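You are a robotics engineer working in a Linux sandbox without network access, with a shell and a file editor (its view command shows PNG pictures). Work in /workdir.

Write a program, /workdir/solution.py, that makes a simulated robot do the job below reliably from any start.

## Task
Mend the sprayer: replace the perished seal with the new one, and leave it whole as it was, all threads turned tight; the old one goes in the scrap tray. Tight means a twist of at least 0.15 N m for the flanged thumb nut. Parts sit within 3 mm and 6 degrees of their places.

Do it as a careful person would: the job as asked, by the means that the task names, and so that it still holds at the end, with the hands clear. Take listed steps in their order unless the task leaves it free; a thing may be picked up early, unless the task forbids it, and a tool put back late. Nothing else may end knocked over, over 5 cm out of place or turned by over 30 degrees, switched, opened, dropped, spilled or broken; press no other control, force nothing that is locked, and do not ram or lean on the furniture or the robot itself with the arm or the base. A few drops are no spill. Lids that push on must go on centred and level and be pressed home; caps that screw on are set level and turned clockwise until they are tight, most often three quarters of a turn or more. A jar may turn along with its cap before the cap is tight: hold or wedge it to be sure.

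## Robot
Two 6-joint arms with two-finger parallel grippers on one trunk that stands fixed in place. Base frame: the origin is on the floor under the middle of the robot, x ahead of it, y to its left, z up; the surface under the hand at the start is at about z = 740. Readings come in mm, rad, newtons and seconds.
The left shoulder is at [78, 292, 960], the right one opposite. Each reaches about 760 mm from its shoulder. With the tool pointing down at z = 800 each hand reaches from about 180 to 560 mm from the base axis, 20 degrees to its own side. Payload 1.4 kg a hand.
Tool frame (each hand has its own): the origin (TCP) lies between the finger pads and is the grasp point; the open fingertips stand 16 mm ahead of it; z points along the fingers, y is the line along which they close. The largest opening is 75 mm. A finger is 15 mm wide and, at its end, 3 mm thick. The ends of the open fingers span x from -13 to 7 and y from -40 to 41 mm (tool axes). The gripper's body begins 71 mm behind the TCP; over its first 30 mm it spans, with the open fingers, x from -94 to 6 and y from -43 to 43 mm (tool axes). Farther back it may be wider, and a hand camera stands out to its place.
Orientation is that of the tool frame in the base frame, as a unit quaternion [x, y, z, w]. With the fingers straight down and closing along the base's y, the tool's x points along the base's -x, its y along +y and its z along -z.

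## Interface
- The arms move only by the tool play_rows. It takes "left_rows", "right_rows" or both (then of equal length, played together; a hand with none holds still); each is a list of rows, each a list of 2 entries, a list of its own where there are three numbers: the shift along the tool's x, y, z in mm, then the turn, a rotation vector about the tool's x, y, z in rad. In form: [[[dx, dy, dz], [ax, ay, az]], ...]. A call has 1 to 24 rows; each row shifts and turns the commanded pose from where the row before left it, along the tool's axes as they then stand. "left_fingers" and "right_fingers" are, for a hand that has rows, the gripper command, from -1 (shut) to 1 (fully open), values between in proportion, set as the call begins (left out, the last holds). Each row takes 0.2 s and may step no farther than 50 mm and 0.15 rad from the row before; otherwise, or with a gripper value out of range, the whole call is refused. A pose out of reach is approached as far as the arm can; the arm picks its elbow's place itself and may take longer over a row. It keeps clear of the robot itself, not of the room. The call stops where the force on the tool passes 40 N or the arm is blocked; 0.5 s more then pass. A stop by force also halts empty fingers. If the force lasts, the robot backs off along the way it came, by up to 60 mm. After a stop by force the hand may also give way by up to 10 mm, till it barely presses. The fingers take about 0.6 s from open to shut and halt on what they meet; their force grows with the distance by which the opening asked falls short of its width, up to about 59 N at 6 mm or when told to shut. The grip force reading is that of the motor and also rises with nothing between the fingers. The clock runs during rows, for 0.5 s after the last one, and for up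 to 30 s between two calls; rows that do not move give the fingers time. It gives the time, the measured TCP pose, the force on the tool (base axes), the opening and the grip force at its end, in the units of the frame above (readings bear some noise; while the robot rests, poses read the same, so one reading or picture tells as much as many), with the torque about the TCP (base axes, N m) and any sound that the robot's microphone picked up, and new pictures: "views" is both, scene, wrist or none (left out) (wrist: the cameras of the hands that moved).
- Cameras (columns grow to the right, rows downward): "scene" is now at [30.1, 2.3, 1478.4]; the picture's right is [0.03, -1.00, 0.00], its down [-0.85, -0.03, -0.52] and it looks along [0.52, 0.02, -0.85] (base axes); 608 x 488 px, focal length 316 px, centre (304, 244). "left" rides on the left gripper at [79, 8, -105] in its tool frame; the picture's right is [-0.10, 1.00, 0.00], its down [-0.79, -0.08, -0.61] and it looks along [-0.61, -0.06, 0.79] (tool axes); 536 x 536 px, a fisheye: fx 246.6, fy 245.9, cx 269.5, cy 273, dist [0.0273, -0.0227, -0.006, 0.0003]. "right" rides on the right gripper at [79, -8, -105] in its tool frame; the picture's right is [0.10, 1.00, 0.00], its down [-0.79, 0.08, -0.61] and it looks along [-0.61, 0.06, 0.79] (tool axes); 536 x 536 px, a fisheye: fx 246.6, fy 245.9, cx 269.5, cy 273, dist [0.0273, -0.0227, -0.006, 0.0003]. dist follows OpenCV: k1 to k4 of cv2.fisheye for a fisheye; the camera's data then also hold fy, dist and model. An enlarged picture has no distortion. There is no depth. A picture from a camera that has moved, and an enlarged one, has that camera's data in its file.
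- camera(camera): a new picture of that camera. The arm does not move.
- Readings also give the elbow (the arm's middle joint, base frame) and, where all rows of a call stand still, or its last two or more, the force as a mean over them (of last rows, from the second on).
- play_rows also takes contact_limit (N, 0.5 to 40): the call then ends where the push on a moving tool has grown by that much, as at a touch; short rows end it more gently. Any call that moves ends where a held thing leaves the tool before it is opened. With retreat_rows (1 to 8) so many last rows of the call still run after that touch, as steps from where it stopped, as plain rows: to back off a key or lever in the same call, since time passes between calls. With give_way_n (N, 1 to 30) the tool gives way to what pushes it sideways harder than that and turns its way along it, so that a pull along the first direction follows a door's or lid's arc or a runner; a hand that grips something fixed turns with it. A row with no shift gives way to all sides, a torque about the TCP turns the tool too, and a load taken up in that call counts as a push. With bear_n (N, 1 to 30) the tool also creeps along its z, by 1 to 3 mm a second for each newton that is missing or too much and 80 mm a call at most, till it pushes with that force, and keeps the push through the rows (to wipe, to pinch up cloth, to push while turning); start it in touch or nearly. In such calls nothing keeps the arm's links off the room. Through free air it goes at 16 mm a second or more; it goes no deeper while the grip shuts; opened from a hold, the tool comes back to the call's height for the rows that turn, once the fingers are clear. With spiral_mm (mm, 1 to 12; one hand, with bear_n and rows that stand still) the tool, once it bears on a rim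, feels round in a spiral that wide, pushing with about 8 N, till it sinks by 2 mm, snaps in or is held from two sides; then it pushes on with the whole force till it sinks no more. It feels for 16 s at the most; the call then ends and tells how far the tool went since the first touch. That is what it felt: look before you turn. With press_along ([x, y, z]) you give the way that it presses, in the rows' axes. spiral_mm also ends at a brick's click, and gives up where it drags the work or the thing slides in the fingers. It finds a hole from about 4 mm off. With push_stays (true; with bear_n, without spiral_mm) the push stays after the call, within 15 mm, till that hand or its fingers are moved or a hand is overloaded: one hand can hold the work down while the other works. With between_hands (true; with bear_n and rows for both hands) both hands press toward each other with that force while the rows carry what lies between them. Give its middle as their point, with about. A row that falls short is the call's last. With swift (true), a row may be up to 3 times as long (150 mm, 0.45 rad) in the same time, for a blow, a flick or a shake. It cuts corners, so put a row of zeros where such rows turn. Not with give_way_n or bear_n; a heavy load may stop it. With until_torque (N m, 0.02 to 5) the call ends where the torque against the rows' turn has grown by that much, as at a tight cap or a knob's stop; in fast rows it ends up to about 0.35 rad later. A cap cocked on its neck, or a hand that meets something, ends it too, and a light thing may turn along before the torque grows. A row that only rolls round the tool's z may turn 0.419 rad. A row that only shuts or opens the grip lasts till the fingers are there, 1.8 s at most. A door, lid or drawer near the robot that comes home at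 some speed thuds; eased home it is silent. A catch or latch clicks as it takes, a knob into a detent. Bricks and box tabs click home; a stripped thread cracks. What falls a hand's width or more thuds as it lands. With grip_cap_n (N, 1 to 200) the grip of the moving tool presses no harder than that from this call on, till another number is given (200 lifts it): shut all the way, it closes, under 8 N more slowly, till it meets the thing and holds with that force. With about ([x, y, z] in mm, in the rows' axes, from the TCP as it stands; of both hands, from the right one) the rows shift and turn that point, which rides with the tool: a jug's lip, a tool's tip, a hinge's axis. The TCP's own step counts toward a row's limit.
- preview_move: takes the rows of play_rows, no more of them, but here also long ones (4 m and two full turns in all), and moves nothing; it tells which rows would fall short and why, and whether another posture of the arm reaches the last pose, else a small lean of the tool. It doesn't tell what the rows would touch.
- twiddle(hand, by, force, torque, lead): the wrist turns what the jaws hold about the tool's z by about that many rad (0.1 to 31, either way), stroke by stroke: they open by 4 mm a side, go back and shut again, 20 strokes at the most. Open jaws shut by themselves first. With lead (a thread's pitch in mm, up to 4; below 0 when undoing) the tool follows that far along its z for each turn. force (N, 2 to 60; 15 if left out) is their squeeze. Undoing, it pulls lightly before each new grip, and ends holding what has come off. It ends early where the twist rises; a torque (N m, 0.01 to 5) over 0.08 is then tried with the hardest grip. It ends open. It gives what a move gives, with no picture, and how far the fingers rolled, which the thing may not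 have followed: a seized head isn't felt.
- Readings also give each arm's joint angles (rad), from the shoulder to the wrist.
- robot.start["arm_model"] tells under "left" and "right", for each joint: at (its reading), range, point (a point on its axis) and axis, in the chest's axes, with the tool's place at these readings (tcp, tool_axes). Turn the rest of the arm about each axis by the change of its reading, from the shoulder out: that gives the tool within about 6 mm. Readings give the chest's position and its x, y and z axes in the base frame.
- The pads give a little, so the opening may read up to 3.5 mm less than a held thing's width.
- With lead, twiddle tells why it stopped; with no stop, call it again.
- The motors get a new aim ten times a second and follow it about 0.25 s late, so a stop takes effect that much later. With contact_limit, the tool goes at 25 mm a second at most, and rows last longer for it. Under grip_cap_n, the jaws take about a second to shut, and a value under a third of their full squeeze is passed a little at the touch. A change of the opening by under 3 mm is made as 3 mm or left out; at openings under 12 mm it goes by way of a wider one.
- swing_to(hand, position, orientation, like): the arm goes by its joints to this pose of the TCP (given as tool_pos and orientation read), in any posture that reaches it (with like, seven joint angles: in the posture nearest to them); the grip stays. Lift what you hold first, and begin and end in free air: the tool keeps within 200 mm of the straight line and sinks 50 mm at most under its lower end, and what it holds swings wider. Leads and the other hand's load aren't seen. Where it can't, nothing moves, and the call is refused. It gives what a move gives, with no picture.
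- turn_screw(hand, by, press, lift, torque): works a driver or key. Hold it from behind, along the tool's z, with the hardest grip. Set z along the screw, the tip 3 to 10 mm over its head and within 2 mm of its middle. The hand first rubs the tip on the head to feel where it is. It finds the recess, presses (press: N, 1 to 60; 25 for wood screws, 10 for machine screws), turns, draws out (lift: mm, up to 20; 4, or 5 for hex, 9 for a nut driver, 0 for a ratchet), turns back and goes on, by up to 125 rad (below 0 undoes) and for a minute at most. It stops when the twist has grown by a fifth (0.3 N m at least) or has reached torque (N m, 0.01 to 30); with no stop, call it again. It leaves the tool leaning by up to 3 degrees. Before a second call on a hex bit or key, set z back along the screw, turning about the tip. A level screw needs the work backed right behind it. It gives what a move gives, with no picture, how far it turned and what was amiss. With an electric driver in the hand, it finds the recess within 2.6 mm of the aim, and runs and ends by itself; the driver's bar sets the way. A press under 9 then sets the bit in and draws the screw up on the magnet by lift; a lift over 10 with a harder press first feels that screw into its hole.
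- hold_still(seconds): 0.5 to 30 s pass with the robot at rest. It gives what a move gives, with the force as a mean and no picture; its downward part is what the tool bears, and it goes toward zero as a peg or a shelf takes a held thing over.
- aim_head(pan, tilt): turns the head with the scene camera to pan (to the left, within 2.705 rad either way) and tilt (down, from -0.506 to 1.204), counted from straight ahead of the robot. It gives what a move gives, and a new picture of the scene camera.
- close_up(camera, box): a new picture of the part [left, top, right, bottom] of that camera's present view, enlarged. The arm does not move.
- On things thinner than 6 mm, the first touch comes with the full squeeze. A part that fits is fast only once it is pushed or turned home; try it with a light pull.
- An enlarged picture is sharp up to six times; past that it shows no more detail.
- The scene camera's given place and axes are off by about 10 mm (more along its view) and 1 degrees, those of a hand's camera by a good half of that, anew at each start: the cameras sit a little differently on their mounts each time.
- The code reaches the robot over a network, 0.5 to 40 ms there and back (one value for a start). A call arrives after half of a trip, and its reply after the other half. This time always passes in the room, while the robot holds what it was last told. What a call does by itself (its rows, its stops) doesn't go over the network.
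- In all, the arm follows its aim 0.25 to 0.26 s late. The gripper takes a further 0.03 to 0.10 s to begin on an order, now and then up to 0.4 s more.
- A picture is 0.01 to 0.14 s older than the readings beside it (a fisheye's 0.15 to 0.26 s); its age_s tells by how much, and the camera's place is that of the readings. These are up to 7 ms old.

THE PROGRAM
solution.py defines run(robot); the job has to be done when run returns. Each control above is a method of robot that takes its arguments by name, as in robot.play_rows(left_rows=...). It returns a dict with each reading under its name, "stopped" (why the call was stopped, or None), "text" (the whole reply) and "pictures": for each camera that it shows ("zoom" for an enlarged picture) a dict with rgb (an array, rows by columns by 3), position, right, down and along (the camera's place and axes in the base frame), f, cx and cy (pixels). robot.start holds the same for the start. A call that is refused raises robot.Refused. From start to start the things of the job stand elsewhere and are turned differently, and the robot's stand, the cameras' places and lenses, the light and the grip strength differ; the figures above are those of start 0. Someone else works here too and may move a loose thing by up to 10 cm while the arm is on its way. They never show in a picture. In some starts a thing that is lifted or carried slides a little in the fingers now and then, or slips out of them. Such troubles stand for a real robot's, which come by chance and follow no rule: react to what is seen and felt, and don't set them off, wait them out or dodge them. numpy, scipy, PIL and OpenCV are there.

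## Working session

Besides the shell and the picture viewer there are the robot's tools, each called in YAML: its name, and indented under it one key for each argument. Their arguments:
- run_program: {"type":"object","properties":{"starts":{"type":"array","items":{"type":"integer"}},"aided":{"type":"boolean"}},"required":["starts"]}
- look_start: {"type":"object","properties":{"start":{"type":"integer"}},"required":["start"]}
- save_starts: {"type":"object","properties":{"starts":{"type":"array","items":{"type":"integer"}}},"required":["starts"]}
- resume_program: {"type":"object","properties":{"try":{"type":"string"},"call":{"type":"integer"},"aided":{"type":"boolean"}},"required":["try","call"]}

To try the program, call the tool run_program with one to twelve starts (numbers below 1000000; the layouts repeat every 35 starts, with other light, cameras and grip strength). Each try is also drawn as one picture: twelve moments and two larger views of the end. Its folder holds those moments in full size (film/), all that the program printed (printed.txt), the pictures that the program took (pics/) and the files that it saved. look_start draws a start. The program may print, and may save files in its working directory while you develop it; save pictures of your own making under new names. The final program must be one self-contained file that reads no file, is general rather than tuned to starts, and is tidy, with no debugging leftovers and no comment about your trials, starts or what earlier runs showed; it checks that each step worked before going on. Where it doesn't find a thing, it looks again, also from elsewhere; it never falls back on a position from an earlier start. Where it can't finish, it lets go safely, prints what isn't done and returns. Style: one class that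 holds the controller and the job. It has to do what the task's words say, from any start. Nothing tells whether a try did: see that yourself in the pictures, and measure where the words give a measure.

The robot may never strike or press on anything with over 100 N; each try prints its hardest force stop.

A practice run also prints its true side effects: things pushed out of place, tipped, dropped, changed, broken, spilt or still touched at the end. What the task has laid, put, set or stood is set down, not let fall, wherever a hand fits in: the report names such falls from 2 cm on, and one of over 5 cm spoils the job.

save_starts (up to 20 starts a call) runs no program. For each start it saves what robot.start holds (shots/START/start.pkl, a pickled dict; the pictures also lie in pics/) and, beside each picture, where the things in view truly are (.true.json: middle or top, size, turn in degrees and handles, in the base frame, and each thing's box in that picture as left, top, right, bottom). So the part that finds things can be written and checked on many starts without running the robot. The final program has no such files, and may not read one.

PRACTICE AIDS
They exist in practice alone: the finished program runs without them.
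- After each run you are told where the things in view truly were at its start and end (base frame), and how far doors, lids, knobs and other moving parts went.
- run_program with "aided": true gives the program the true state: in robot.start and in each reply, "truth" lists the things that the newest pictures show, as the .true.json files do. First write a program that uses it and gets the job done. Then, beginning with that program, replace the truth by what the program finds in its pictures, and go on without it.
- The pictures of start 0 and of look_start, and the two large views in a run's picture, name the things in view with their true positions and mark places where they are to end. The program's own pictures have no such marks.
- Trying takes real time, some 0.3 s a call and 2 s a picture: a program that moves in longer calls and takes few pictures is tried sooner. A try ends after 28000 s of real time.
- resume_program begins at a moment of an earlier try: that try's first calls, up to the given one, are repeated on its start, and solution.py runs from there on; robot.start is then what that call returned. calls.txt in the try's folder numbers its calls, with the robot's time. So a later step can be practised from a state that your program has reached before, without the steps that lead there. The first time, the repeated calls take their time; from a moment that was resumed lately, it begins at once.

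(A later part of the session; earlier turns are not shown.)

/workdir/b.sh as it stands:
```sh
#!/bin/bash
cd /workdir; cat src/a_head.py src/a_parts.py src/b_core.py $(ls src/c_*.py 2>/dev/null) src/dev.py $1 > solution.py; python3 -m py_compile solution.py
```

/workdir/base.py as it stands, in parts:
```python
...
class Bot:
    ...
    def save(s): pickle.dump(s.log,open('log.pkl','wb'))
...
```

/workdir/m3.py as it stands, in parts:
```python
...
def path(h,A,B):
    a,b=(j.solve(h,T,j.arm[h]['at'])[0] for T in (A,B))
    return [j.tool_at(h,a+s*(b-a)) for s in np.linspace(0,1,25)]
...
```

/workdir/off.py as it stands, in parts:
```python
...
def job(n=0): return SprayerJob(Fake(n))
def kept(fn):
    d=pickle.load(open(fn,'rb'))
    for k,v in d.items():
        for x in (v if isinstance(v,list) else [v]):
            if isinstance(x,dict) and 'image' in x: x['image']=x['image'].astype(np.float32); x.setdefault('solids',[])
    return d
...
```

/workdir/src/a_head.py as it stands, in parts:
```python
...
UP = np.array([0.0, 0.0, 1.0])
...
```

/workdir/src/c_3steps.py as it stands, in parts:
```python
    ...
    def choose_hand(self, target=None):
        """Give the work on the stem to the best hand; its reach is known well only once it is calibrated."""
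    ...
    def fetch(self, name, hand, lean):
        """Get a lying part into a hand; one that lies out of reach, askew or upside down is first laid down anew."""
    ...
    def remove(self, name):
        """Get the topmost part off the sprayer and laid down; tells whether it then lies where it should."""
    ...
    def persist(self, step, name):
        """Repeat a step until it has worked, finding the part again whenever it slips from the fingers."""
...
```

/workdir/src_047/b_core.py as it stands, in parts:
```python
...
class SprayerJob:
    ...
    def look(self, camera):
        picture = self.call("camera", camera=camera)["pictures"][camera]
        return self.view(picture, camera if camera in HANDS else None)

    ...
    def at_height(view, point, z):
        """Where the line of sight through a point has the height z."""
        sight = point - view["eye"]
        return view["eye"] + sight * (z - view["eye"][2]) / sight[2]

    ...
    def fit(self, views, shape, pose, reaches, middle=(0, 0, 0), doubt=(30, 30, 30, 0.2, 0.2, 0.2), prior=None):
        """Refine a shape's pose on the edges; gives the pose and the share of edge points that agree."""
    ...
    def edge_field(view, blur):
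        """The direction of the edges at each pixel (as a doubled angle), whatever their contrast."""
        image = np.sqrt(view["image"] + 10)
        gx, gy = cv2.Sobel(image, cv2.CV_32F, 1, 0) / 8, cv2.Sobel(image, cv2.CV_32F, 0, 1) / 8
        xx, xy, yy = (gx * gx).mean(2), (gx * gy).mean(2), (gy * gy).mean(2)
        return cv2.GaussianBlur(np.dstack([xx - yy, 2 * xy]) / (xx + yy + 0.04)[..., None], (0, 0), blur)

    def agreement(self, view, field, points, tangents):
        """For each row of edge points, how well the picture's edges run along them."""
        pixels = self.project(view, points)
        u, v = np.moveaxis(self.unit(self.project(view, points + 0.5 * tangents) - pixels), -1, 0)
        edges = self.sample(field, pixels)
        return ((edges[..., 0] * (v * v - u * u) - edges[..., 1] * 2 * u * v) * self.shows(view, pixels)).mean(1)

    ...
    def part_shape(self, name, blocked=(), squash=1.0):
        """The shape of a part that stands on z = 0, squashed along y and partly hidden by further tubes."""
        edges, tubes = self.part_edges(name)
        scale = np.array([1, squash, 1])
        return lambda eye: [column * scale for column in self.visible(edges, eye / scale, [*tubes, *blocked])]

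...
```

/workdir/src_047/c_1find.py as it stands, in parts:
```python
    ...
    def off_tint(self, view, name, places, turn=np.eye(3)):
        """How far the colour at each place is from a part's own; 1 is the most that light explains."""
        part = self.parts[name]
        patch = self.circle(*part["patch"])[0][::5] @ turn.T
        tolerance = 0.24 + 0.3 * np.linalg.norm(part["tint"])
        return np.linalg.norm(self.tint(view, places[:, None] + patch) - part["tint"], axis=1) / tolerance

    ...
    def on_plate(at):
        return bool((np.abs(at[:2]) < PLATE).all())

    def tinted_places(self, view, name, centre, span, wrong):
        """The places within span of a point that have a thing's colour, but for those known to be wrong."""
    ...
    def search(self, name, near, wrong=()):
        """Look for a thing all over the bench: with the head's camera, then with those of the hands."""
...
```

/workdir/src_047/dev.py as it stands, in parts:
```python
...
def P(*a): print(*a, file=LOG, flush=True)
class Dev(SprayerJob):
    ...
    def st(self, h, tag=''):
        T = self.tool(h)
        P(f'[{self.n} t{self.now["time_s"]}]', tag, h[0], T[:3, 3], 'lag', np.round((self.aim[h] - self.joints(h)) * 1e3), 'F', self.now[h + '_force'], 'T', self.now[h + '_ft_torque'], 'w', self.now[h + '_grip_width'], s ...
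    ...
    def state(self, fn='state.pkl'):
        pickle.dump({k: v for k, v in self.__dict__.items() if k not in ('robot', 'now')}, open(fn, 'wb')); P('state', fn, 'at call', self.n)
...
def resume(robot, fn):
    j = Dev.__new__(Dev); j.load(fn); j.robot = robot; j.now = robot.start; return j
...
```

```bash
cd /workdir && ls runs | tail -20; for s in 0 4 1 19 12 5; do echo == $s; ls runs/053_start$s/*.pkl | tr '\n' ' '; echo; grep -n "FORCED\|RECOVERED" runs/053_start$s/dbg.txt; done; diff <(cat src_047/*.py) <(cat src/*.py)
```

```text
048_start46914
048_start47618
048_start48320
048_start49021
048_start49722
049_start46212
050_start46212
051_start46212
052_start123
053_start0
053_start1
053_start12
053_start17
053_start19
053_start2
053_start32
053_start4
053_start5
053_start9
054_start0
== 0
runs/053_start0/st0015_remove.pkl runs/053_start0/st0035_unscrew.pkl runs/053_start0/st0145_remove.pkl runs/053_start0/st0190_drop.pkl runs/053_start0/st0197_remove.pkl runs/053_start0/st0233_drop.pkl runs/053_start0/st0241_mount_part.pkl runs/053_start0/st0346_drop.pkl runs/053_start0/st0354_remove.pkl runs/053_start0/state.pkl 
77:FORCED DROP ring at [-13.66   5.37 154.08] call 190
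96:RECOVERED ring 220
104:FORCED DROP ring at [ -7.19  14.74 158.4 ] call 233
147:RECOVERED ring 330
155:FORCED DROP nut at [ -7.97  15.69 147.41] call 346
166:RECOVERED nut 354
== 4
runs/053_start4/st0018_remove.pkl runs/053_start4/st0038_unscrew.pkl runs/053_start4/st0134_remove.pkl runs/053_start4/st0176_drop.pkl runs/053_start4/st0184_remove.pkl runs/053_start4/st0230_drop.pkl runs/053_start4/st0237_mount_part.pkl runs/053_start4/st0263_mount_part.pkl runs/053_start4/st0315_drop.pkl runs/053_start4/st0323_remove.pkl runs/053_start4/state.pkl 
78:FORCED DROP ring at [-19.35   0.76 160.72] call 176
89:RECOVERED ring 184
107:FORCED DROP ring at [-12.76  -0.79 153.73] call 230
146:RECOVERED ring 300
154:FORCED DROP nut at [  2.24 -16.73 155.39] call 315
165:RECOVERED nut 323
== 1
runs/053_start1/st0015_remove.pkl runs/053_start1/st0035_unscrew.pkl runs/053_start1/st0139_remove.pkl runs/053_start1/st0181_drop.pkl runs/053_start1/st0190_remove.pkl runs/053_start1/st0210_drop.pkl runs/053_start1/state.pkl 
78:FORCED DROP ring at [ -4.08  15.18 149.17] call 181
89:RECOVERED ring 190
97:FORCED DROP ring at [  9.07 -11.06 158.97] call 210
146:    j.persist(s,name); P('RECOVERED',name,j.n)
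== 19
runs/053_start19/st0013_remove.pkl runs/053_start19/st0033_unscrew.pkl runs/053_start19/st0156_remove.pkl runs/053_start19/st0199_drop.pkl runs/053_start19/st0207_remove.pkl runs/053_start19/st0221_drop.pkl runs/053_start19/state.pkl 
81:FORCED DROP ring at [-11.56  15.23 157.38] call 199
92:RECOVERED ring 207
100:FORCED DROP ring at [ 10.06  -7.15 154.47] call 221
149:    j.persist(s,name); P('RECOVERED',name,j.n)
== 12
runs/053_start12/st0013_remove.pkl runs/053_start12/st0033_unscrew.pkl runs/053_start12/st0132_remove.pkl runs/053_start12/st0187_drop.pkl runs/053_start12/st0194_remove.pkl runs/053_start12/state.pkl 
79:FORCED DROP ring at [ -7.84   7.12 160.18] call 187
114:RECOVERED ring 249
== 5
runs/053_start5/st0013_remove.pkl runs/053_start5/st0033_unscrew.pkl runs/053_start5/st0123_remove.pkl runs/053_start5/st0165_drop.pkl runs/053_start5/state.pkl 
75:FORCED DROP ring at [ 11.5   -3.97 153.58] call 165
124:    j.persist(s,name); P('RECOVERED',name,j.n)
24a25
> STEEP = np.cos(0.35)  # a part that is tilted more is not threaded on the stem
43c44,45
< # there and the squeeze. least: the smallest opening that this grip may read.
---
> # there and the squeeze. least: the smallest opening that this grip may read. askew: the ways in
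> # which a fallen part can hang on the stem, as (tilt, offset, height).
61c63
<         tubes=[(20.8, 29, 0, 9.2)]),
---
>         tubes=[(20.8, 29, 0, 9.2)], askew=[(0.25, 5, 119), (0.55, 9, 119)]),
65c67
<         tubes=[(4.3, 23.5, 0, 2.4), (4.3, 14, 1.5, 19.6)]),
---
>         tubes=[(4.3, 23.5, 0, 2.4), (4.3, 14, 1.5, 19.6)], askew=[(0.55, 7, 135)]),
1105c1107
<         for _ in range(4):
---
>         for attempt in range(4):
1110c1112,1114
<             if self.settle(hand, tool, 1.0, speed=10, tries=4) and self.grip(hand, name):
---
>             down = self.settle(hand, tool, 1.0, speed=10, tries=4)
>             propped = attempt > 0 and self.tool(hand)[2, 3] - tool[2, 3] < 6  # a finger may stand on the plate
>             if (down or propped) and self.grip(hand, name):
1278a1283,1293
>     def fit_on_stem(self, view, name):
>         """Fit a part that sits on the stem or hangs askew on it; gives its pose, or None."""
>         part = self.parts[name]
>         stem = [(-1, 4.8, 0, STEM_TOP - part["seat"])] + [(-1, 20, 0, 10)] * (name == "ring")
>         guesses = [self.pose(at=z * UP) for z in (part["seat"], part["seat"] + 7)]
>         for tilt, aside, z in part.get("askew", ()):
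>             for angle in np.arange(0, 2 * np.pi, 0.225 / tilt):
>                 way = np.array([np.cos(angle), np.sin(angle), 0])
>                 guesses.append(self.pose(tilt * np.cross(UP, way), aside * way + z * UP))
>         return self.fit_part(view, name, guesses, (10, 10, 10, 0.1, 0.1, 0.01), 0.06, stem)
> 
1284,1291c1299,1304
<         self.travel(hand, self.over_stem(part["seat"] + part["height"] + (10 if name == "nut" else 22)))
<         views, stem = self.observe(hand, (part["seat"] + 12) * UP, 50), [(-1, 4.8, 0, STEM_TOP - part["seat"])]
<         guesses = [self.pose(at=z * UP) for z in (part["seat"], part["seat"] + 7)]
<         if name == "ring":
<             stem.append((-1, 20, 0, 10))
<             aside = self.circle(1, 0)[0][::2]
<             guesses += [self.pose(0.25 * np.cross(UP, way), 5 * way + (part["seat"] + 5) * UP) for way in aside]
<         pose = self.fit_part(views[1], name, guesses, (10, 10, 10, 0.1, 0.1, 0.01), 0.06, stem)
---
>         for heading in (self.facing, *self.stroke):
>             self.travel(hand, self.over_stem(part["seat"] + part["height"] + (10 if name == "nut" else 22), heading))
>             views = self.observe(hand, (part["seat"] + 12) * UP, 50)
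>             pose = self.fit_on_stem(views[1], name)
>             if pose is not None or "askew" not in part:
>                 break
1294c1307,1308
<         self.sight_stand(hand, views)
---
>         if pose is None or pose[2, 2] > STEEP:
>             self.sight_stand(hand, views)
1296a1311,1318
>     def astride(self, name, pose, z):
>         """The tool pose that grips a part on the stem at height z; a tilted one is taken by its level diameter."""
>         if pose[2, 2] > STEEP:
>             return self.over_stem(z)
>         turn = (np.arctan2(pose[1, 2], pose[0, 2]) - self.facing + np.pi / 2) % np.pi - np.pi / 2
>         middle = self.apply(pose, self.parts[name]["height"] / 2 * UP)
>         return self.pinch(np.r_[middle[:2], z], np.clip(self.facing + turn, *self.stroke), self.lean)
> 
1298c1320
<         """Lift the topmost part off the stem.
---
>         """Lift the topmost part off the stem; one that hung askew there is laid down at once.
1308c1330
<             if name == "nut":
---
>             if name == "nut" and pose[2, 2] > STEEP:
1310,1311c1332,1334
<             tool = self.over_stem(part["seat"] - 10 if sinks else pose[2, 3] + height)
<             self.settle(hand, self.over_stem(pose[2, 3] + part["height"] + 4), 1.5, tries=2)
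---
>             slope = pose[:2, 2] * (pose[2, 2] <= STEEP)
>             tool = self.astride(name, pose, part["seat"] - 10 if sinks else pose[2, 3] + height)
>             self.settle(hand, self.astride(name, pose, pose[2, 3] + part["height"] + 4), 1.5, tries=2)
1314c1337,1339
<             elif self.lift_off(name, pose[2, 3] - sinks, 25 if sinks else 10):
---
>             elif self.lift_off(name, pose[2, 3] - sinks, 25 if sinks else 10, slope):
>                 if slope.any():
>                     self.lay_down(hand, hand, self.lean)
1318,1319c1343,1344
<     def lift_off(self, name, z, speed):
<         """Draw the gripped part, whose foot is at height z, up; tells whether it has come clear of the stem."""
---
>     def lift_off(self, name, z, speed, slope=(0, 0)):
>         """Draw the gripped part, whose foot is at height z, up along its axis; tells whether it has come clear."""
1320a1346
>         z -= self.parts[name]["radius"] / 2 * np.linalg.norm(slope)
1323c1349
<         self.move(hand, self.nudged(tool, (STEM_TOP + 16 - z) * UP), speed=speed, free=False)
---
>         self.move(hand, self.nudged(tool, (STEM_TOP + 16 - z) * np.r_[slope, 1]), speed=speed, free=False)
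```

```bash
cd /workdir && sed -n 208,213p runs/053_start1/calls.txt | cut -c1-200; cat e30.py; sed -n 97,150p runs/053_start1/dbg.txt | cut -c1-250
```

```text
208 381.5 s preview_move
209 386.9 s play_rows
210 388.0 s play_rows
211 389.3 s play_rows
212 390.4 s play_rows
213 390.4 s camera
def run(robot):
    j=Dev(robot)
    try:
        j.stack=['old seal','strainer','face']; j.prepare(); j.lying['nut']=j.search('nut',np.zeros(3))
        j.choose_hand(); j.stack.append('ring'); j.state('ready.pkl')
        j.persist(j.remove,'ring')
    except Exception:
        P(traceback.format_exc())
    j.look('scene'); P(j.tr('ring')); j.state()
FORCED DROP ring at [  9.07 -11.06 158.97] call 210
[212 t390.4] LOCATE ring l [ 10.03 -11.38 176.22] lag [ 7. -3. 19. -8. -0.  3.] F [-1.0, 0.7, -1.0] T [-0.02, 0.0, 0.04] w 74.8 0.0
    true [6.0, -10.0, 119.0] tilt 144 yaw 1.0
   [217] fit ring q0.33 None guess [  0.   0. 114.] true [6.0, -10.0, 119.0] tilt 144 yaw 1.0
   [217] fit ring q0.45 None guess [  9.   0. 119.] true [6.0, -10.0, 119.0] tilt 144 yaw 1.0
   [217] stand l True n25 q0.78 [-1.06 -0.72 -1.62  0.03  0.07 -0.02] trim [ 0.04 -0.6   0.39]
[213-217 t392.9] sight_on_stem ring -> None
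[218-218 t392.9] spot . ring [8.95, -10.91, 4.0] . -> None
[222-222 t421.1] spot . ring [60.0, -80.0, 4.0] . . -> None
[223-223 t421.1] spot . ring [60.0, 400.0, 4.0] . . -> None
[226-226 t427.0] spot . ring [60.0, -80.0, 4.0] . . -> None
[229-229 t430.2] spot . ring [60.0, 80.0, 4.0] . . -> None
[232-232 t433.4] spot . ring [-100.0, -80.0, 4.0] . . -> None
[235-235 t435.5] spot . ring [-111.88, -80.0, 4.0] . . -> None
[238-238 t438.3] spot . ring [-100.0, 80.0, 4.0] . . -> None
[241-241 t439.9] spot . ring [-111.88, 80.0, 4.0] . . -> None
[244-244 t444.5] spot . ring [60.0, -240.0, 4.0] . . -> None
[247-247 t447.5] spot . ring [-100.0, -240.0, 4.0] . . -> None
[251-251 t453.9] spot . ring [60.0, 240.0, 4.0] . . -> None
[255-255 t460.2] spot . ring [-111.88, -240.0, 4.0] . . -> None
[259-259 t466.4] spot . ring [-100.0, 240.0, 4.0] . . -> None
[261-261 t467.6] spot . ring [-111.88, 240.0, 4.0] . . -> None
[266-268 t476.4] find_fingers right -> True
   [270] stand r True n25 q0.76 [ 7.62 14.17  0.3  -0.18  0.43  1.77] trim [0.03 0.04 0.03]
   [274] stand r True n25 q0.78 [-1.56  0.13 -0.49 -0.07  0.15  0.28] trim [-0.54 -0.07 -0.12]
   [278] stand r True n25 q0.81 [ 0.78 -1.44 -0.22 -0.03 -0.25  0.09] trim [-0.18 -0.89 -0.2 ]
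[263-278 t515.9] calibrate right -> None
[281-281 t537.1] spot . ring [60.0, -400.0, 4.0] . . -> None
[284-284 t539.7] spot . ring [-100.0, -400.0, 4.0] . . -> None
[286-286 t541.1] spot . ring [-111.88, -400.0, 4.0] . . -> None
[291-291 t545.7] spot . ring [60.0, 400.0, 4.0] . . -> None
[294-294 t548.5] spot . ring [-100.0, 400.0, 4.0] . . -> None
[296-296 t549.7] spot . ring [-111.88, 400.0, 4.0] . . -> None
Traceback (most recent call last):
  File "solution.py", line 1505, in persist
    if step(name):
       ~~~~^^^^^^
  File "solution.py", line 1646, in s
    if first: first.pop(); raise Dropped
                           ^^^^^^^^^^^^^
<run_path>.Dropped

During handling of the above exception, another exception occurred:

Traceback (most recent call last):
  File "solution.py", line 1655, in run
    j.choose_hand(j.lying[name][:3,3]); j.fetch(name,j.hand,j.lean); drop(j,name,step)
                                                                     ~~~~^^^^^^^^^^^^^
  File "solution.py", line 1648, in drop
    j.persist(s,name); P('RECOVERED',name,j.n)
    ~~~~~~~~~^^^^^^^^
  File "solution.py", line 1513, in persist
    self.locate(name, at)
    ~~~~~~~~~~~^^^^^^^^^^
```

```bash
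cd /workdir && cat > e34.py <<'EOF'
import glob,re
def find_state(robot):
    t=robot.start['time_s']; best=None
    for f in glob.glob('/workdir/runs/053_*/st*_*.pkl'):
        n=int(re.search(r'st(\d+)_',os.path.basename(f)).group(1)); drop='drop' in os.path.basename(f)
        L={int(l.split()[0]):float(l.split()[1]) for l in open(os.path.dirname(f)+'/calls.txt') if l[0].isdigit()}
        d=abs(L.get(n+drop,-9)-t)
        if best is None or d<best[0]: best=(d,f,drop)
    return best
def run(robot):
    d,f,drop=find_state(robot); P(d,f,drop)
    j=resume(robot,f); j.n+=drop; first=[1]
    try:
        if drop:
            def step(name):
                if first: first.pop(); raise Dropped
                return j.remove(name)
            name=j.held[j.active][0]
            j.persist(step,name); P('RECOVERED')
        else:
            name='nut'
        j.choose_hand(j.lying[name][:3,3]); j.fetch(name,j.hand,j.lean); P('FETCHED'); print('FETCHED')
    except Exception:
        P(traceback.format_exc()); print('EXC',traceback.format_exc()[-100:])
    j.look('scene')
    for name in ('nut','ring','face'): P('END',name,j.tr(name))
    j.state()
EOF
./b.sh e34.py
```

```text
(no output)
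```

resume_program:
  try: "053_start1"
  call: 211
  aided: true

```text
start 1: the program ran to its end; ended at 474 s after 70 calls; force stops 0; side effects: sh bumper is still touched; picture: runs/055_start1/film.png
truly, at the start (base frame, mm): new seal middle [321.0, 298.0, 753.0], turned 176.0 degrees; gauze strainer middle [365.0, 61.0, 838.0], turned -90.0 degrees; spray face middle [365.0, 61.0, 854.0], turned -90.0 degrees; bumper ring middle [365.0, 61.0, 859.0], turned -90.0 degrees; flanged thumb nut middle [365.0, 61.0, 874.0], turned -90.0 degrees; perished seal middle [365.0, 61.0, 827.0], turned -90.0 degrees; scrap tray top [375.0, -224.0, 744.0], turned 125.0 degrees; spray valve stand middle [365.0, 40.0, 809.0], turned -90.0 degrees; yellow spares board middle [324.0, 324.0, 744.0], turned -64.0 degrees; scrap tray middle [375.0, -224.0, 755.0], turned -55.0 degrees; leaflet middle [662.0, 31.0, 873.0], turned -107.0 degrees
truly, at the end (base frame, mm): new seal middle [321.0, 298.0, 753.0], turned 176.0 degrees; bumper ring middle [289.0, -99.0, 767.0], turned -23.0 degrees; flanged thumb nut middle [266.0, -27.0, 750.0], turned -69.0 degrees; scrap tray top [375.0, -224.0, 744.0], turned 125.0 degrees; scrap tray middle [375.0, -224.0, 755.0], turned -55.0 degrees; spray valve stand middle [365.0, 40.0, 809.0], turned -90.0 degrees; green water glass middle [402.0, -634.0, 784.0], turned 90.0 degrees; red coffee beaker middle [500.0, -634.0, 782.0], turned 90.0 degrees; red coffee beaker middle [402.0, -714.0, 782.0], turned 90.0 degrees; leaflet middle [662.0, 31.0, 873.0], turned -107.0 degrees; yellow spares board middle [324.0, 324.0, 744.0], turned -64.0 degrees; amber water glass middle [598.0, -634.0, 781.0], turned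 90.0 degrees
FETCHED
```

resume_program:
  try: "053_start19"
  call: 222
  aided: true

```text
start 19: the program ran to its end; ended at 560 s after 84 calls; force stops 0; side effects: sh bumper is still touched; picture: runs/056_start19/film.png
truly, at the start (base frame, mm): new seal middle [412.0, 255.0, 753.0], turned 176.0 degrees; gauze strainer middle [415.0, 11.0, 838.0], turned -90.0 degrees; spray face middle [415.0, 11.0, 854.0], turned -90.0 degrees; bumper ring middle [415.0, 11.0, 859.0], turned -90.0 degrees; flanged thumb nut middle [415.0, 11.0, 874.0], turned -90.0 degrees; perished seal middle [415.0, 11.0, 827.0], turned -90.0 degrees; scrap tray top [409.0, -286.0, 744.0], turned 129.0 degrees; spray valve stand middle [415.0, -10.0, 809.0], turned -90.0 degrees; scrap tray middle [409.0, -286.0, 755.0], turned -51.0 degrees; yellow spares board middle [348.0, 241.0, 744.0], turned -102.0 degrees; leaflet middle [655.0, -68.0, 873.0], turned -94.0 degrees
truly, at the end (base frame, mm): new seal middle [412.0, 255.0, 753.0], turned 176.0 degrees; gauze strainer middle [415.0, 11.0, 838.0], turned -90.0 degrees; spray face middle [415.0, 12.0, 854.0], turned -95.0 degrees; bumper ring middle [509.0, 130.0, 766.0], turned 90.0 degrees; flanged thumb nut middle [303.0, 1.0, 750.0], turned 46.0 degrees; perished seal middle [415.0, 11.0, 827.0], turned -90.0 degrees; scrap tray top [409.0, -286.0, 744.0], turned 129.0 degrees; spray valve stand middle [415.0, -10.0, 809.0], turned -90.0 degrees; yellow spares board middle [348.0, 241.0, 744.0], turned -102.0 degrees; leaflet middle [655.0, -68.0, 873.0], turned -94.0 degrees; scrap tray middle [409.0, -286.0, 755.0], turned -51.0 degrees; wash jet middle [502.0, 500.0, 763.0], turned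 90.0 degrees; wash jet middle [564.0, 500.0, 763.0], turned 90.0 degrees; green water glass middle [452.0, -684.0, 784.0], turned 90.0 degrees; blue jet board middle [595.0, 530.0, 749.0], turned -90.0 degrees; flush cap middle [688.0, 500.0, 757.0], turned 90.0 degrees
FETCHED
```

resume_program:
  try: "053_start12"
  call: 188
  aided: true

```text
start 12: the program ran to its end; ended at 374 s after 55 calls; force stops 0; side effects: sh bumper is still touched; picture: runs/057_start12/film.png
truly, at the start (base frame, mm): new seal middle [402.0, 313.0, 753.0], turned 33.0 degrees; gauze strainer middle [415.0, 61.0, 838.0], turned -90.0 degrees; spray face middle [415.0, 61.0, 854.0], turned -90.0 degrees; bumper ring middle [415.0, 61.0, 859.0], turned -90.0 degrees; flanged thumb nut middle [415.0, 61.0, 874.0], turned -90.0 degrees; perished seal middle [415.0, 61.0, 827.0], turned -90.0 degrees; scrap tray top [399.0, -181.0, 744.0], turned 75.0 degrees; yellow spares board middle [381.0, 286.0, 744.0], turned -83.0 degrees; scrap tray middle [399.0, -181.0, 755.0], turned -105.0 degrees; spray valve stand middle [415.0, 40.0, 809.0], turned -90.0 degrees
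truly, at the end (base frame, mm): new seal middle [402.0, 313.0, 753.0], turned 33.0 degrees; bumper ring middle [278.0, -102.0, 764.0], turned -142.0 degrees; flanged thumb nut middle [323.0, -55.0, 750.0], turned -61.0 degrees; scrap tray top [399.0, -181.0, 744.0], turned 75.0 degrees; scrap tray middle [399.0, -181.0, 755.0], turned -105.0 degrees; spray valve stand middle [415.0, 40.0, 809.0], turned -90.0 degrees; green water glass middle [452.0, -634.0, 784.0], turned 90.0 degrees; yellow spares board middle [381.0, 286.0, 744.0], turned -83.0 degrees; red coffee beaker middle [452.0, -714.0, 782.0], turned 90.0 degrees; red coffee beaker middle [550.0, -634.0, 782.0], turned 90.0 degrees; leaflet middle [686.0, -24.0, 873.0], turned -92.0 degrees
FETCHED
```

resume_program:
  try: "053_start0"
  call: 354
  aided: true

```text
start 0: the program ran to its end; ended at 675 s after 55 calls; force stops 0; side effects: none; picture: runs/058_start0/film.png
truly, at the start (base frame, mm): new seal middle [433.0, 291.0, 753.0], turned -33.0 degrees; gauze strainer middle [465.0, 111.0, 838.0], turned -90.0 degrees; spray face middle [465.0, 111.0, 854.0], turned -90.0 degrees; bumper ring middle [465.0, 111.0, 859.0], turned -90.0 degrees; flanged thumb nut middle [465.0, 111.0, 874.0], turned -90.0 degrees; perished seal middle [465.0, 111.0, 827.0], turned -90.0 degrees; scrap tray top [465.0, -210.0, 744.0], turned 67.0 degrees; spray valve stand middle [465.0, 90.0, 809.0], turned -90.0 degrees; yellow spares board middle [420.0, 322.0, 744.0], turned -91.0 degrees; scrap tray middle [465.0, -210.0, 755.0], turned -113.0 degrees
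truly, at the end (base frame, mm): new seal middle [433.0, 291.0, 753.0], turned -33.0 degrees; gauze strainer middle [465.0, 111.0, 838.0], turned -90.0 degrees; spray face middle [464.0, 111.0, 854.0], turned -90.0 degrees; bumper ring middle [465.0, 111.0, 859.0], turned 172.0 degrees; flanged thumb nut middle [411.0, 352.0, 758.0], turned -133.0 degrees; perished seal middle [465.0, 111.0, 827.0], turned -90.0 degrees; scrap tray top [465.0, -210.0, 744.0], turned 67.0 degrees; yellow spares board middle [420.0, 322.0, 744.0], turned -91.0 degrees; spray valve stand middle [465.0, 90.0, 809.0], turned -90.0 degrees; green water glass middle [502.0, -584.0, 784.0], turned 90.0 degrees; scrap tray middle [465.0, -210.0, 755.0], turned -113.0 degrees; wash jet middle [552.0, 600.0, 763.0], turned 90.0 degrees; red coffee beaker middle [502.0, -664.0, 782.0], turned 90.0 degrees; wash jet middle [614.0, 600.0, 763.0], turned 90.0 degrees; red coffee beaker middle [600.0, -584.0, 782.0], turned 90.0 degrees; drive jet middle [552.0, 660.0, 763.0], turned 90.0 degrees
EXC ^^^^^^^^^^^^^^^^^
  File "solution.py", line 265, in play_rows
    raise Dropped
<run_path>.Dropped
```

resume_program:
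  try: "053_start4"
  call: 323
  aided: true

```text
start 4: the program ran to its end; ended at 708 s after 108 calls; force stops 0; side effects: sh nut is still touched; picture: runs/059_start4/film.png
truly, at the start (base frame, mm): new seal middle [404.0, 295.0, 753.0], turned 142.0 degrees; gauze strainer middle [365.0, 11.0, 838.0], turned -90.0 degrees; spray face middle [365.0, 11.0, 854.0], turned -90.0 degrees; bumper ring middle [365.0, 11.0, 859.0], turned -90.0 degrees; flanged thumb nut middle [365.0, 11.0, 874.0], turned -90.0 degrees; perished seal middle [365.0, 11.0, 827.0], turned -90.0 degrees; scrap tray top [320.0, -251.0, 744.0], turned 113.0 degrees; scrap tray middle [320.0, -251.0, 755.0], turned -67.0 degrees; spray valve stand middle [365.0, -10.0, 809.0], turned -90.0 degrees; yellow spares board middle [369.0, 273.0, 744.0], turned -93.0 degrees; leaflet middle [613.0, -74.0, 873.0], turned -78.0 degrees
truly, at the end (base frame, mm): new seal middle [404.0, 295.0, 753.0], turned 142.0 degrees; gauze strainer middle [365.0, 11.0, 838.0], turned -90.0 degrees; spray face middle [365.0, 11.0, 854.0], turned -90.0 degrees; bumper ring middle [364.0, 10.0, 859.0], turned -43.0 degrees; flanged thumb nut middle [237.0, 29.0, 772.0], turned 132.0 degrees; perished seal middle [365.0, 11.0, 827.0], turned -90.0 degrees; scrap tray top [320.0, -251.0, 744.0], turned 113.0 degrees; spray valve stand middle [365.0, -10.0, 809.0], turned -90.0 degrees; yellow spares board middle [369.0, 273.0, 744.0], turned -93.0 degrees; scrap tray middle [320.0, -251.0, 755.0], turned -67.0 degrees; green water glass middle [402.0, -684.0, 784.0], turned 90.0 degrees; leaflet middle [613.0, -74.0, 873.0], turned -78.0 degrees; red coffee beaker middle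 [500.0, -684.0, 782.0], turned 90.0 degrees; red coffee beaker middle [402.0, -764.0, 782.0], turned 90.0 degrees
FETCHED
```

```bash
cd /workdir; cut -c1-230 runs/058_start0/dbg.txt; for r in 055_start1 056_start19 057_start12; do echo == $r; grep -n "END\|RECOVERED\|lift_off\|sight_on_stem" runs/$r/dbg.txt | cut -c1-200; done
```

```text
0.0 /workdir/runs/053_start0/st0354_remove.pkl False
choose left 0.18 [-2.04  1.16] -0.44 stem [458.85 102.21 740.  ]
   [360] fit nut q0.53 None guess [-74.7   56.74   4.  ] true [-75.0, 56.0, 0.0] tilt 180 yaw -141.0
   [360] fit nut UP q0.96 (array([-75.36,  59.52,  -1.56]), array([ 0.31, -0.49])) guess [-74.7   56.74   4.  ] true [-75.0, 56.0, 0.0] tilt 180 yaw -141.0
   [367] fit nut q0.53 None guess [-75.36  59.52  -1.56] true [-75.0, 56.0, 0.0] tilt 180 yaw -141.0
   [367] fit nut UP q0.99 (array([-75.76,  59.44,  -2.  ]), array([ 0.38, -0.6 ])) guess [-75.36  59.52  -1.56] true [-75.0, 56.0, 0.0] tilt 180 yaw -141.0
   [378] fit nut q0.52 None guess [-75.76  59.44  -2.  ] true [-75.0, 56.0, 0.0] tilt 180 yaw -141.0
   [378] fit nut UP q0.92 (array([-75.61,  58.81,  -1.21]), array([ 0.29, -0.84])) guess [-75.76  59.44  -2.  ] true [-75.0, 56.0, 0.0] tilt 180 yaw -141.0
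[384 t614.2] fingers 0 25 l [-73.6   54.56  30.41] lag [ -6.  30.   9. -16.  11.  -5.] F [-1.7, -0.3, 7.1] T [0.0, 0.03, -0.02] w 46.2 22.6
   [387] fit nut UP q0.90 (array([-77.67,  59.29,  16.1 ]), array([ 0.29, -1.21])) guess [-80.36  63.71  17.21] true [-78.0, 57.0, 17.0] tilt 179 yaw -140.0
[354-387 t616.0] take_lying left nut 0.18 . -> True
state st0387_turn_over.pkl at call 387
[392-394 t627.3] find_fingers right -> True
   [396] stand r True n13 q0.86 [ -2.64 -18.08  -0.16  -2.62   1.61   1.04] trim [ 0.   -0.01  0.02]
   [400] stand r True n25 q0.88 [ 0.08 -2.32 -0.25  0.03 -0.28  0.21] trim [-0.35 -0.62 -0.03]
   [404] stand r True n1 q0.82 [-1.5   1.66 -1.24 -0.3   0.14  0.1 ] trim [-0.88  0.63 -0.72]
[389-404 t665.5] calibrate right -> None
  STOPPED 408 play_rows stopped in row 8 (left hand): the held thing left the tool; the commanded pose is now the measured one
  SOUND 408 ['heard: thud']
Traceback (most recent call last):
  File "solution.py", line 1660, in run
    j.choose_hand(j.lying[name][:3,3]); j.fetch(name,j.hand,j.lean); P('FETCHED'); print('FETCHED')
                                        ~~~~~~~^^^^^^^^^^^^^^^^^^^^
  File "solution.py", line 1612, in g
    t=time.process_time(); n=self.n; r=f(self,*a,**k)
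                                       ~^^^^^^^^^^^^^
  File "solution.py", line 1237, in fetch
    self.turn_over(self.active)
    ~~~~~~~~~~~~~~^^^^^^^^^^^^^
  File "solution.py", line 1612, in g
    t=time.process_time(); n=self.n; r=f(self,*a,**k)
                                       ~^^^^^^^^^^^^^
  File "solution.py", line 1216, in turn_over
    self.bend(giver, pose @ self.pose(-SIDE[giver] * np.pi / 2 * UP) @ flip @ self.inverse(in_hand))
    ~~~~~~~~~^^^^^^^^^^^^^^^^^^^^^^^^^^^^^^^^^^^^^^^^^^^^^^^^^^^^^^^^^^^^^^^^^^^^^^^^^^^^^^^^^^^^^^^
  File "solution.py", line 1612, in g
    t=time.process_time(); n=self.n; r=f(self,*a,**k)
                                       ~^^^^^^^^^^^^^
  File "solution.py", line 337, in bend
    return self.follow(hand, [self.tool_at(hand, start + share * (end - start)) for share in shares])
           ~~~~~~~~~~~^^^^^^^^^^^^^^^^^^^^^^^^^^^^^^^^^^^^^^^^^^^^^^^^^^^^^^^^^^^^^^^^^^^^^^^^^^^^^^^
  File "solution.py", line 292, in follow
    if not self.play_rows(hand, rows, **options):
           ~~~~~~~~~~~~~~^^^^^^^^^^^^^^^^^^^^^^^
  File "solution.py", line 265, in play_rows
    raise Dropped
<run_path>.Dropped

END nut true [-54.0, 241.0, 8.0] tilt 180 yaw -133.0
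END ring true [0.0, 0.0, 114.0] tilt 180 yaw 172.0
END face true [-1.0, 0.0, 104.0] tilt 0 yaw -90.0
state state.pkl at call 409
== 055_start1
6:[213-221 t400.9] sight_on_stem ring -> [2.6, -8.8, 120.3]
12:[221-229 t417.4] sight_on_stem ring -> [3.5, -8.6, 120.8]
15:[237-240 t436.0] lift_off ring 112.79 . [0.29, -0.51] -> True
20:RECOVERED
29:END nut true [-99.0, -88.0, 0.0] tilt 0 yaw -69.0
30:END ring true [-76.0, -160.0, 22.0] tilt 180 yaw -23.0
31:END face true [-1.0, 0.0, 104.0] tilt 0 yaw -93.0
== 056_start19
6:[224-232 t440.9] sight_on_stem ring -> [4.4, -5.5, 120.6]
12:[232-240 t458.1] sight_on_stem ring -> [4.6, -5.5, 120.6]
16:[248-256 t487.0] lift_off ring 112.64 . [0.44, -0.38] -> False
20:[256-270 t511.7] sight_on_stem ring -> [7.2, -1.5, 119.3]
23:[276-279 t530.7] lift_off ring 111.3 . [0.34, -0.36] -> True
28:RECOVERED
36:END nut true [-112.0, -10.0, 0.0] tilt 0 yaw 46.0
37:END ring true [94.0, 119.0, 21.0] tilt 0 yaw 90.0
38:END face true [0.0, 1.0, 104.0] tilt 0 yaw -95.0
== 057_start12
5:[190-194 t328.3] sight_on_stem ring -> [-9.3, 1.3, 118.5]
10:[194-197 t332.8] sight_on_stem ring -> [-8.8, 2.5, 119.3]
13:[203-206 t346.2] lift_off ring 111.27 . [-0.51, 0.16] -> True
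18:RECOVERED
26:END nut true [-92.0, -116.0, 0.0] tilt 0 yaw -61.0
27:END ring true [-137.0, -163.0, 19.0] tilt 0 yaw -142.0
28:END face true [0.0, 0.0, 104.0] tilt 0 yaw -90.0
```

```bash
cd /workdir && sed -n 75,112p runs/053_start5/dbg.txt | cut -c1-200; ls runs/053_start5/pics | awk -F_ '$1>=165' | tr '\n' ' '; cat off.py
```

```text
FORCED DROP ring at [ 11.5   -3.97 153.58] call 165
[167 t291.2] LOCATE ring r [ 10.52  -4.96 171.61] lag [14. 11.  0. -2. -3.  7.] F [-1.0, -0.6, -0.2] T [0.01, 0.0, -0.02] w 74.6 0.1
    true [76.0, -34.0, 9.0] tilt 162 yaw -173.0
   [172] fit ring q0.36 None guess [  0.   0. 114.] true [76.0, -34.0, 9.0] tilt 162 yaw -173.0
   [172] fit ring q0.38 None guess [  9.   0. 119.] true [76.0, -34.0, 9.0] tilt 162 yaw -173.0
   [172] stand r True n1 q0.83 [ 2.04 -1.55 -2.   -0.05  0.02 -0.06] trim [ 0.64 -1.04 -0.91]
[168-172 t293.6] sight_on_stem ring -> None
[173-173 t293.6] spot . ring [11.45, -3.74, 4.0] . -> None
[178-178 t307.6] spot . ring [60.0, -80.0, 4.0] . . -> None
[179-179 t307.6] spot . ring [60.0, 400.0, 4.0] . . -> None
[182-182 t312.6] spot . ring [60.0, -80.0, 4.0] . . -> None
[185-185 t315.7] spot . ring [60.0, 80.0, 4.0] . . -> None
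[188-188 t318.9] spot . ring [-100.0, -80.0, 4.0] . . -> None
[191-191 t322.0] spot . ring [-100.0, 80.0, 4.0] . . -> None
[194-194 t325.3] spot . ring [-211.28, -80.0, 4.0] . . -> None
[197-197 t328.1] spot . ring [-211.28, 80.0, 4.0] . . -> None
[200-200 t333.0] spot . ring [60.0, -240.0, 4.0] . . -> None
[205-207 t342.4] find_fingers left -> True
   [209] stand l True n13 q0.86 [  2.   -12.62   0.69   1.24  -1.08  -1.07] trim [ 0.01 -0.03  0.02]
   [213] stand l True n1 q0.80 [-1.57 -1.49 -0.32 -0.01  0.25 -0.22] trim [-0.31 -0.04 -0.06]
   [217] stand l True n1 q0.83 [ 0.56  1.54 -0.09  0.01  0.04  0.05] trim [ 0.08  0.6  -0.04]
[202-217 t356.9] calibrate left -> None
[220-220 t360.7] spot . ring [60.0, 240.0, 4.0] . . -> None
[225-225 t367.6] spot . ring [-100.0, -240.0, 4.0] . . -> None
[229-229 t374.1] spot . ring [-100.0, 240.0, 4.0] . . -> None
[233-233 t380.3] spot . ring [-211.28, -240.0, 4.0] . . -> None
[237-237 t386.7] spot . ring [-211.28, 240.0, 4.0] . . -> None
[241-241 t394.5] spot . ring [60.0, -400.0, 4.0] . . -> None
[246-246 t401.2] spot . ring [60.0, 400.0, 4.0] . . -> None
[251-251 t407.2] spot . ring [-100.0, -400.0, 4.0] . . -> None
[256-256 t412.5] spot . ring [-100.0, 400.0, 4.0] . . -> None
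[261-261 t418.0] spot . ring [-211.28, -400.0, 4.0] . . -> None
[266-266 t423.2] spot . ring [-211.28, 400.0, 4.0] . . -> None
Traceback (most recent call last):
  File "solution.py", line 1505, in persist
    if step(name):
       ~~~~^^^^^^
  File "solution.py", line 1646, in s
165_zoom.json 165_zoom.png 166_right.json 166_right.png 178_right.json 178_right.png 179_zoom.json 179_zoom.png 183_right.json 183_right.png 184_zoom.json 184_zoom.png 192_right.json 192_right.png 193_zoom.json 193_zoom.png 198_scene.json 198_scene.png 201_right.json 201_right.png 202_zoom.json 202_zoom.png 203_right.json 203_right.png 208_scene.json 208_scene.png 209_zoom.json 209_zoom.png 210_zoom.json 210_zoom.png 213_right.json 213_right.png 216_right.json 216_right.png 219_right.json 219_right.png 222_right.json 222_right.png 226_right.json 226_right.png 229_right.json 229_right.png 232_right.json 232_right.png 239_left.json 239_left.png 240_zoom.json 240_zoom.png 241_left.json 241_left.png 242_zoom.json 242_zoom.png 245_left.json 245_left.png 246_zoom.json 246_zoom.png 249_left.json 249_left.png 250_zoom.json 250_zoom.png 254_left.json 254_left.png 259_right.json 259_right.png 263_right.json 263_right.png 268_right.json 268_right.png 272_right.json 272_right.png 276_right.json 276_right.png 282_left.json 282_left.png 287_right.json 287_right.png 292_left.json 292_left.png 297_right.json 297_right.png 303_left.json 303_left.png 304_scene.json 304_scene.png import glob,pickle,json,numpy as np,cv2,sys
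from PIL import Image
src=''.join(open('/workdir/'+f).read() for f in ['src/a_head.py','src/a_parts.py','src/b_core.py']+sorted(glob.glob('src/c_*.py',root_dir='/workdir'))+['src/dev.py'])
_n=__name__; __name__='offline'; exec(compile(src,'sol','exec')); __name__=_n
from vis import tile
class Fake:
    def __init__(s,n): s.start=pickle.load(open(f'/workdir/shots/{n}/start.pkl','rb'))
def job(n=0): return SprayerJob(Fake(n))
def kept(fn):
    d=pickle.load(open(fn,'rb'))
    for k,v in d.items():
        for x in (v if isinstance(v,list) else [v]):
            if isinstance(x,dict) and 'image' in x: x['image']=x['image'].astype(np.float32); x.setdefault('solids',[])
    return d
def draw(j,v,items,k=1,reach=0.8,crop=None):
    im=cv2.resize(np.clip(v['image'],0,255).astype(np.uint8),None,fx=k,fy=k,interpolation=cv2.INTER_CUBIC)
    for shape,pose in items:
        m=j.match(v,shape,pose,reach)
        if m is None: continue
        for uv,o,tr,sp in zip(j.project(v,m[0]),m[2],m[3],m[4]):
            cv2.circle(im,(int(uv[0]*k),int(uv[1]*k)),1,(0,255,0) if abs(o)<2*sp and tr>.2 else (255,0,255),-1)
    return im if crop is None else im[crop[1]*k:crop[3]*k,crop[0]*k:crop[2]*k]
```

```bash
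cd /workdir && python3 -c "
from PIL import Image
fs=['203_right','209_zoom','213_right','216_right']
ims=[Image.open(f'runs/053_start5/pics/{f}.png').convert('RGB').resize((536,536)) for f in fs]
o=Image.new('RGB',(1072,1072))
for i,m in enumerate(ims): o.paste(m,(i%2*536,i//2*536))
o.save('pics/s5_look.png')"
```

```text
(no output)
```

View /workdir/pics/s5_look.png

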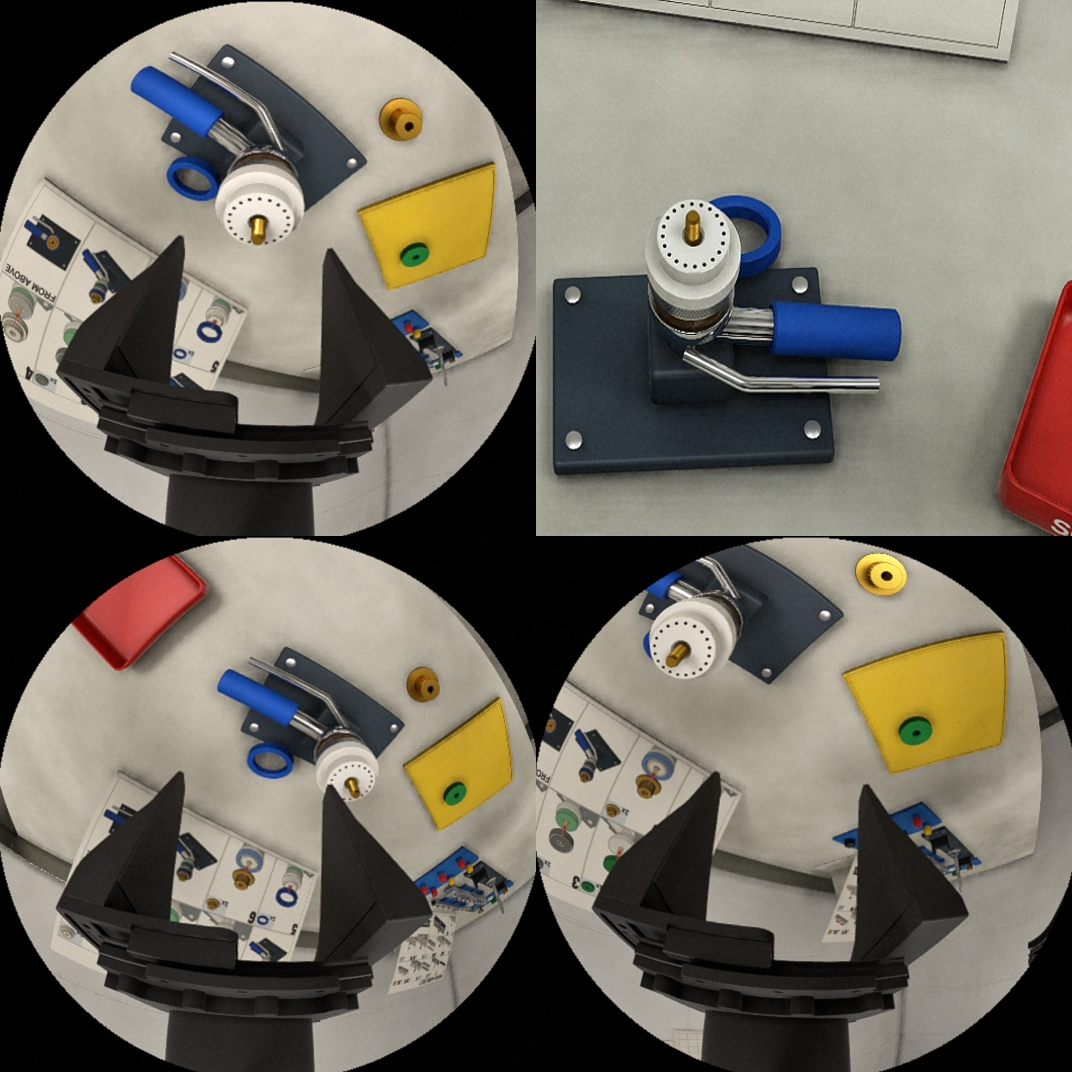

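```bash
cd /workdir && ls runs/053_start5/k | tail -8; cat > t53.py <<'EOF'
from off import *
j=job(5)
d=kept('runs/053_start5/k/0172_obs.pkl'); v=d['views'][0]; name='ring'
centre=np.array([11.45,-3.74,4.])
shape,places=j.part_shape(name),j.tinted_places(v,name,centre,140,())
print(len(places), places[np.argsort(np.linalg.norm(places-[76,-34,4],axis=1))[:3]])
field=j.edge_field(v,max(1.0,1.8*v['f'][0]/np.linalg.norm(centre-v['eye'])))
points,tangents=(c[::1+len(c)//120] for c in shape(v['eye']-np.median(places,0)))
merit=j.agreement(v,field,places[:,None]+points,tangents)
middle,doubt=5*UP,(30,30,10,.15,.15,.2)
for _ in range(6):
    best=places[merit.argmax()]
    pose,share=j.fit([v],shape,j.pose(at=best),(5,4,4,3,3,2,2,1.5,1),middle,doubt)
    z=14 if j.on_plate(best) else 4
    at=j.at_height(v,pose[:3,3],z)
    print(best,merit.max().round(2),pose[:3,3],np.degrees(pose[:2,2]),round(share,2),at,j.off_tint(v,name,at[None]), j.off_tint(v,name,pose[None,:3,3],pose[:3,:3]))
    merit[np.linalg.norm(places-best,axis=1)<12]=-1
EOF
python3 t53.py
```

```text
0137_obs.pkl
0150_obs.pkl
0155_obs.pkl
0163_obs.pkl
0172_obs.pkl
0209_obs.pkl
0213_obs.pkl
0217_obs.pkl
60 [[ 75.45 -32.74   4.  ]
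 [ 78.45 -32.74   4.  ]
 [ 78.45 -35.74   4.  ]]
[ 81.45 -32.74   4.  ] 0.54 [ 77.55 -31.67   7.64] [-1.94  1.36] 0.49 [ 80.1  -31.35   4.  ] [0.16] [0.19]
[ 69.45 -29.74   4.  ] 0.36 [ 67.24 -30.83  11.71] [-0.99 -0.18] 0.46 [ 72.37 -30.12   4.  ] [0.39] [0.7]
[  0.45 -71.74   4.  ] 0.09 [  1.3  -67.07   0.33] [-3.84 -0.83] 0.38 [ -3.43 -66.12  14.  ] [1.64] [1.63]
[ 24.45 -74.74   4.  ] 0.06 [ 22.39 -75.2    6.  ] [ 3.3 -1. ] 0.31 [ 18.8  -74.34  14.  ] [0.55] [0.58]
[  -2.55 -107.74    4.  ] 0.05 [  -0.76 -108.89   -1.11] [5.26 3.31] 0.27 [  -2.47 -107.61    4.  ] [1.02] [0.59]
[  0.45 -83.74   4.  ] 0.02 [  0.91 -84.93  -0.98] [1.09 0.34] 0.28 [ -4.22 -82.74  14.  ] [0.86] [0.48]
```

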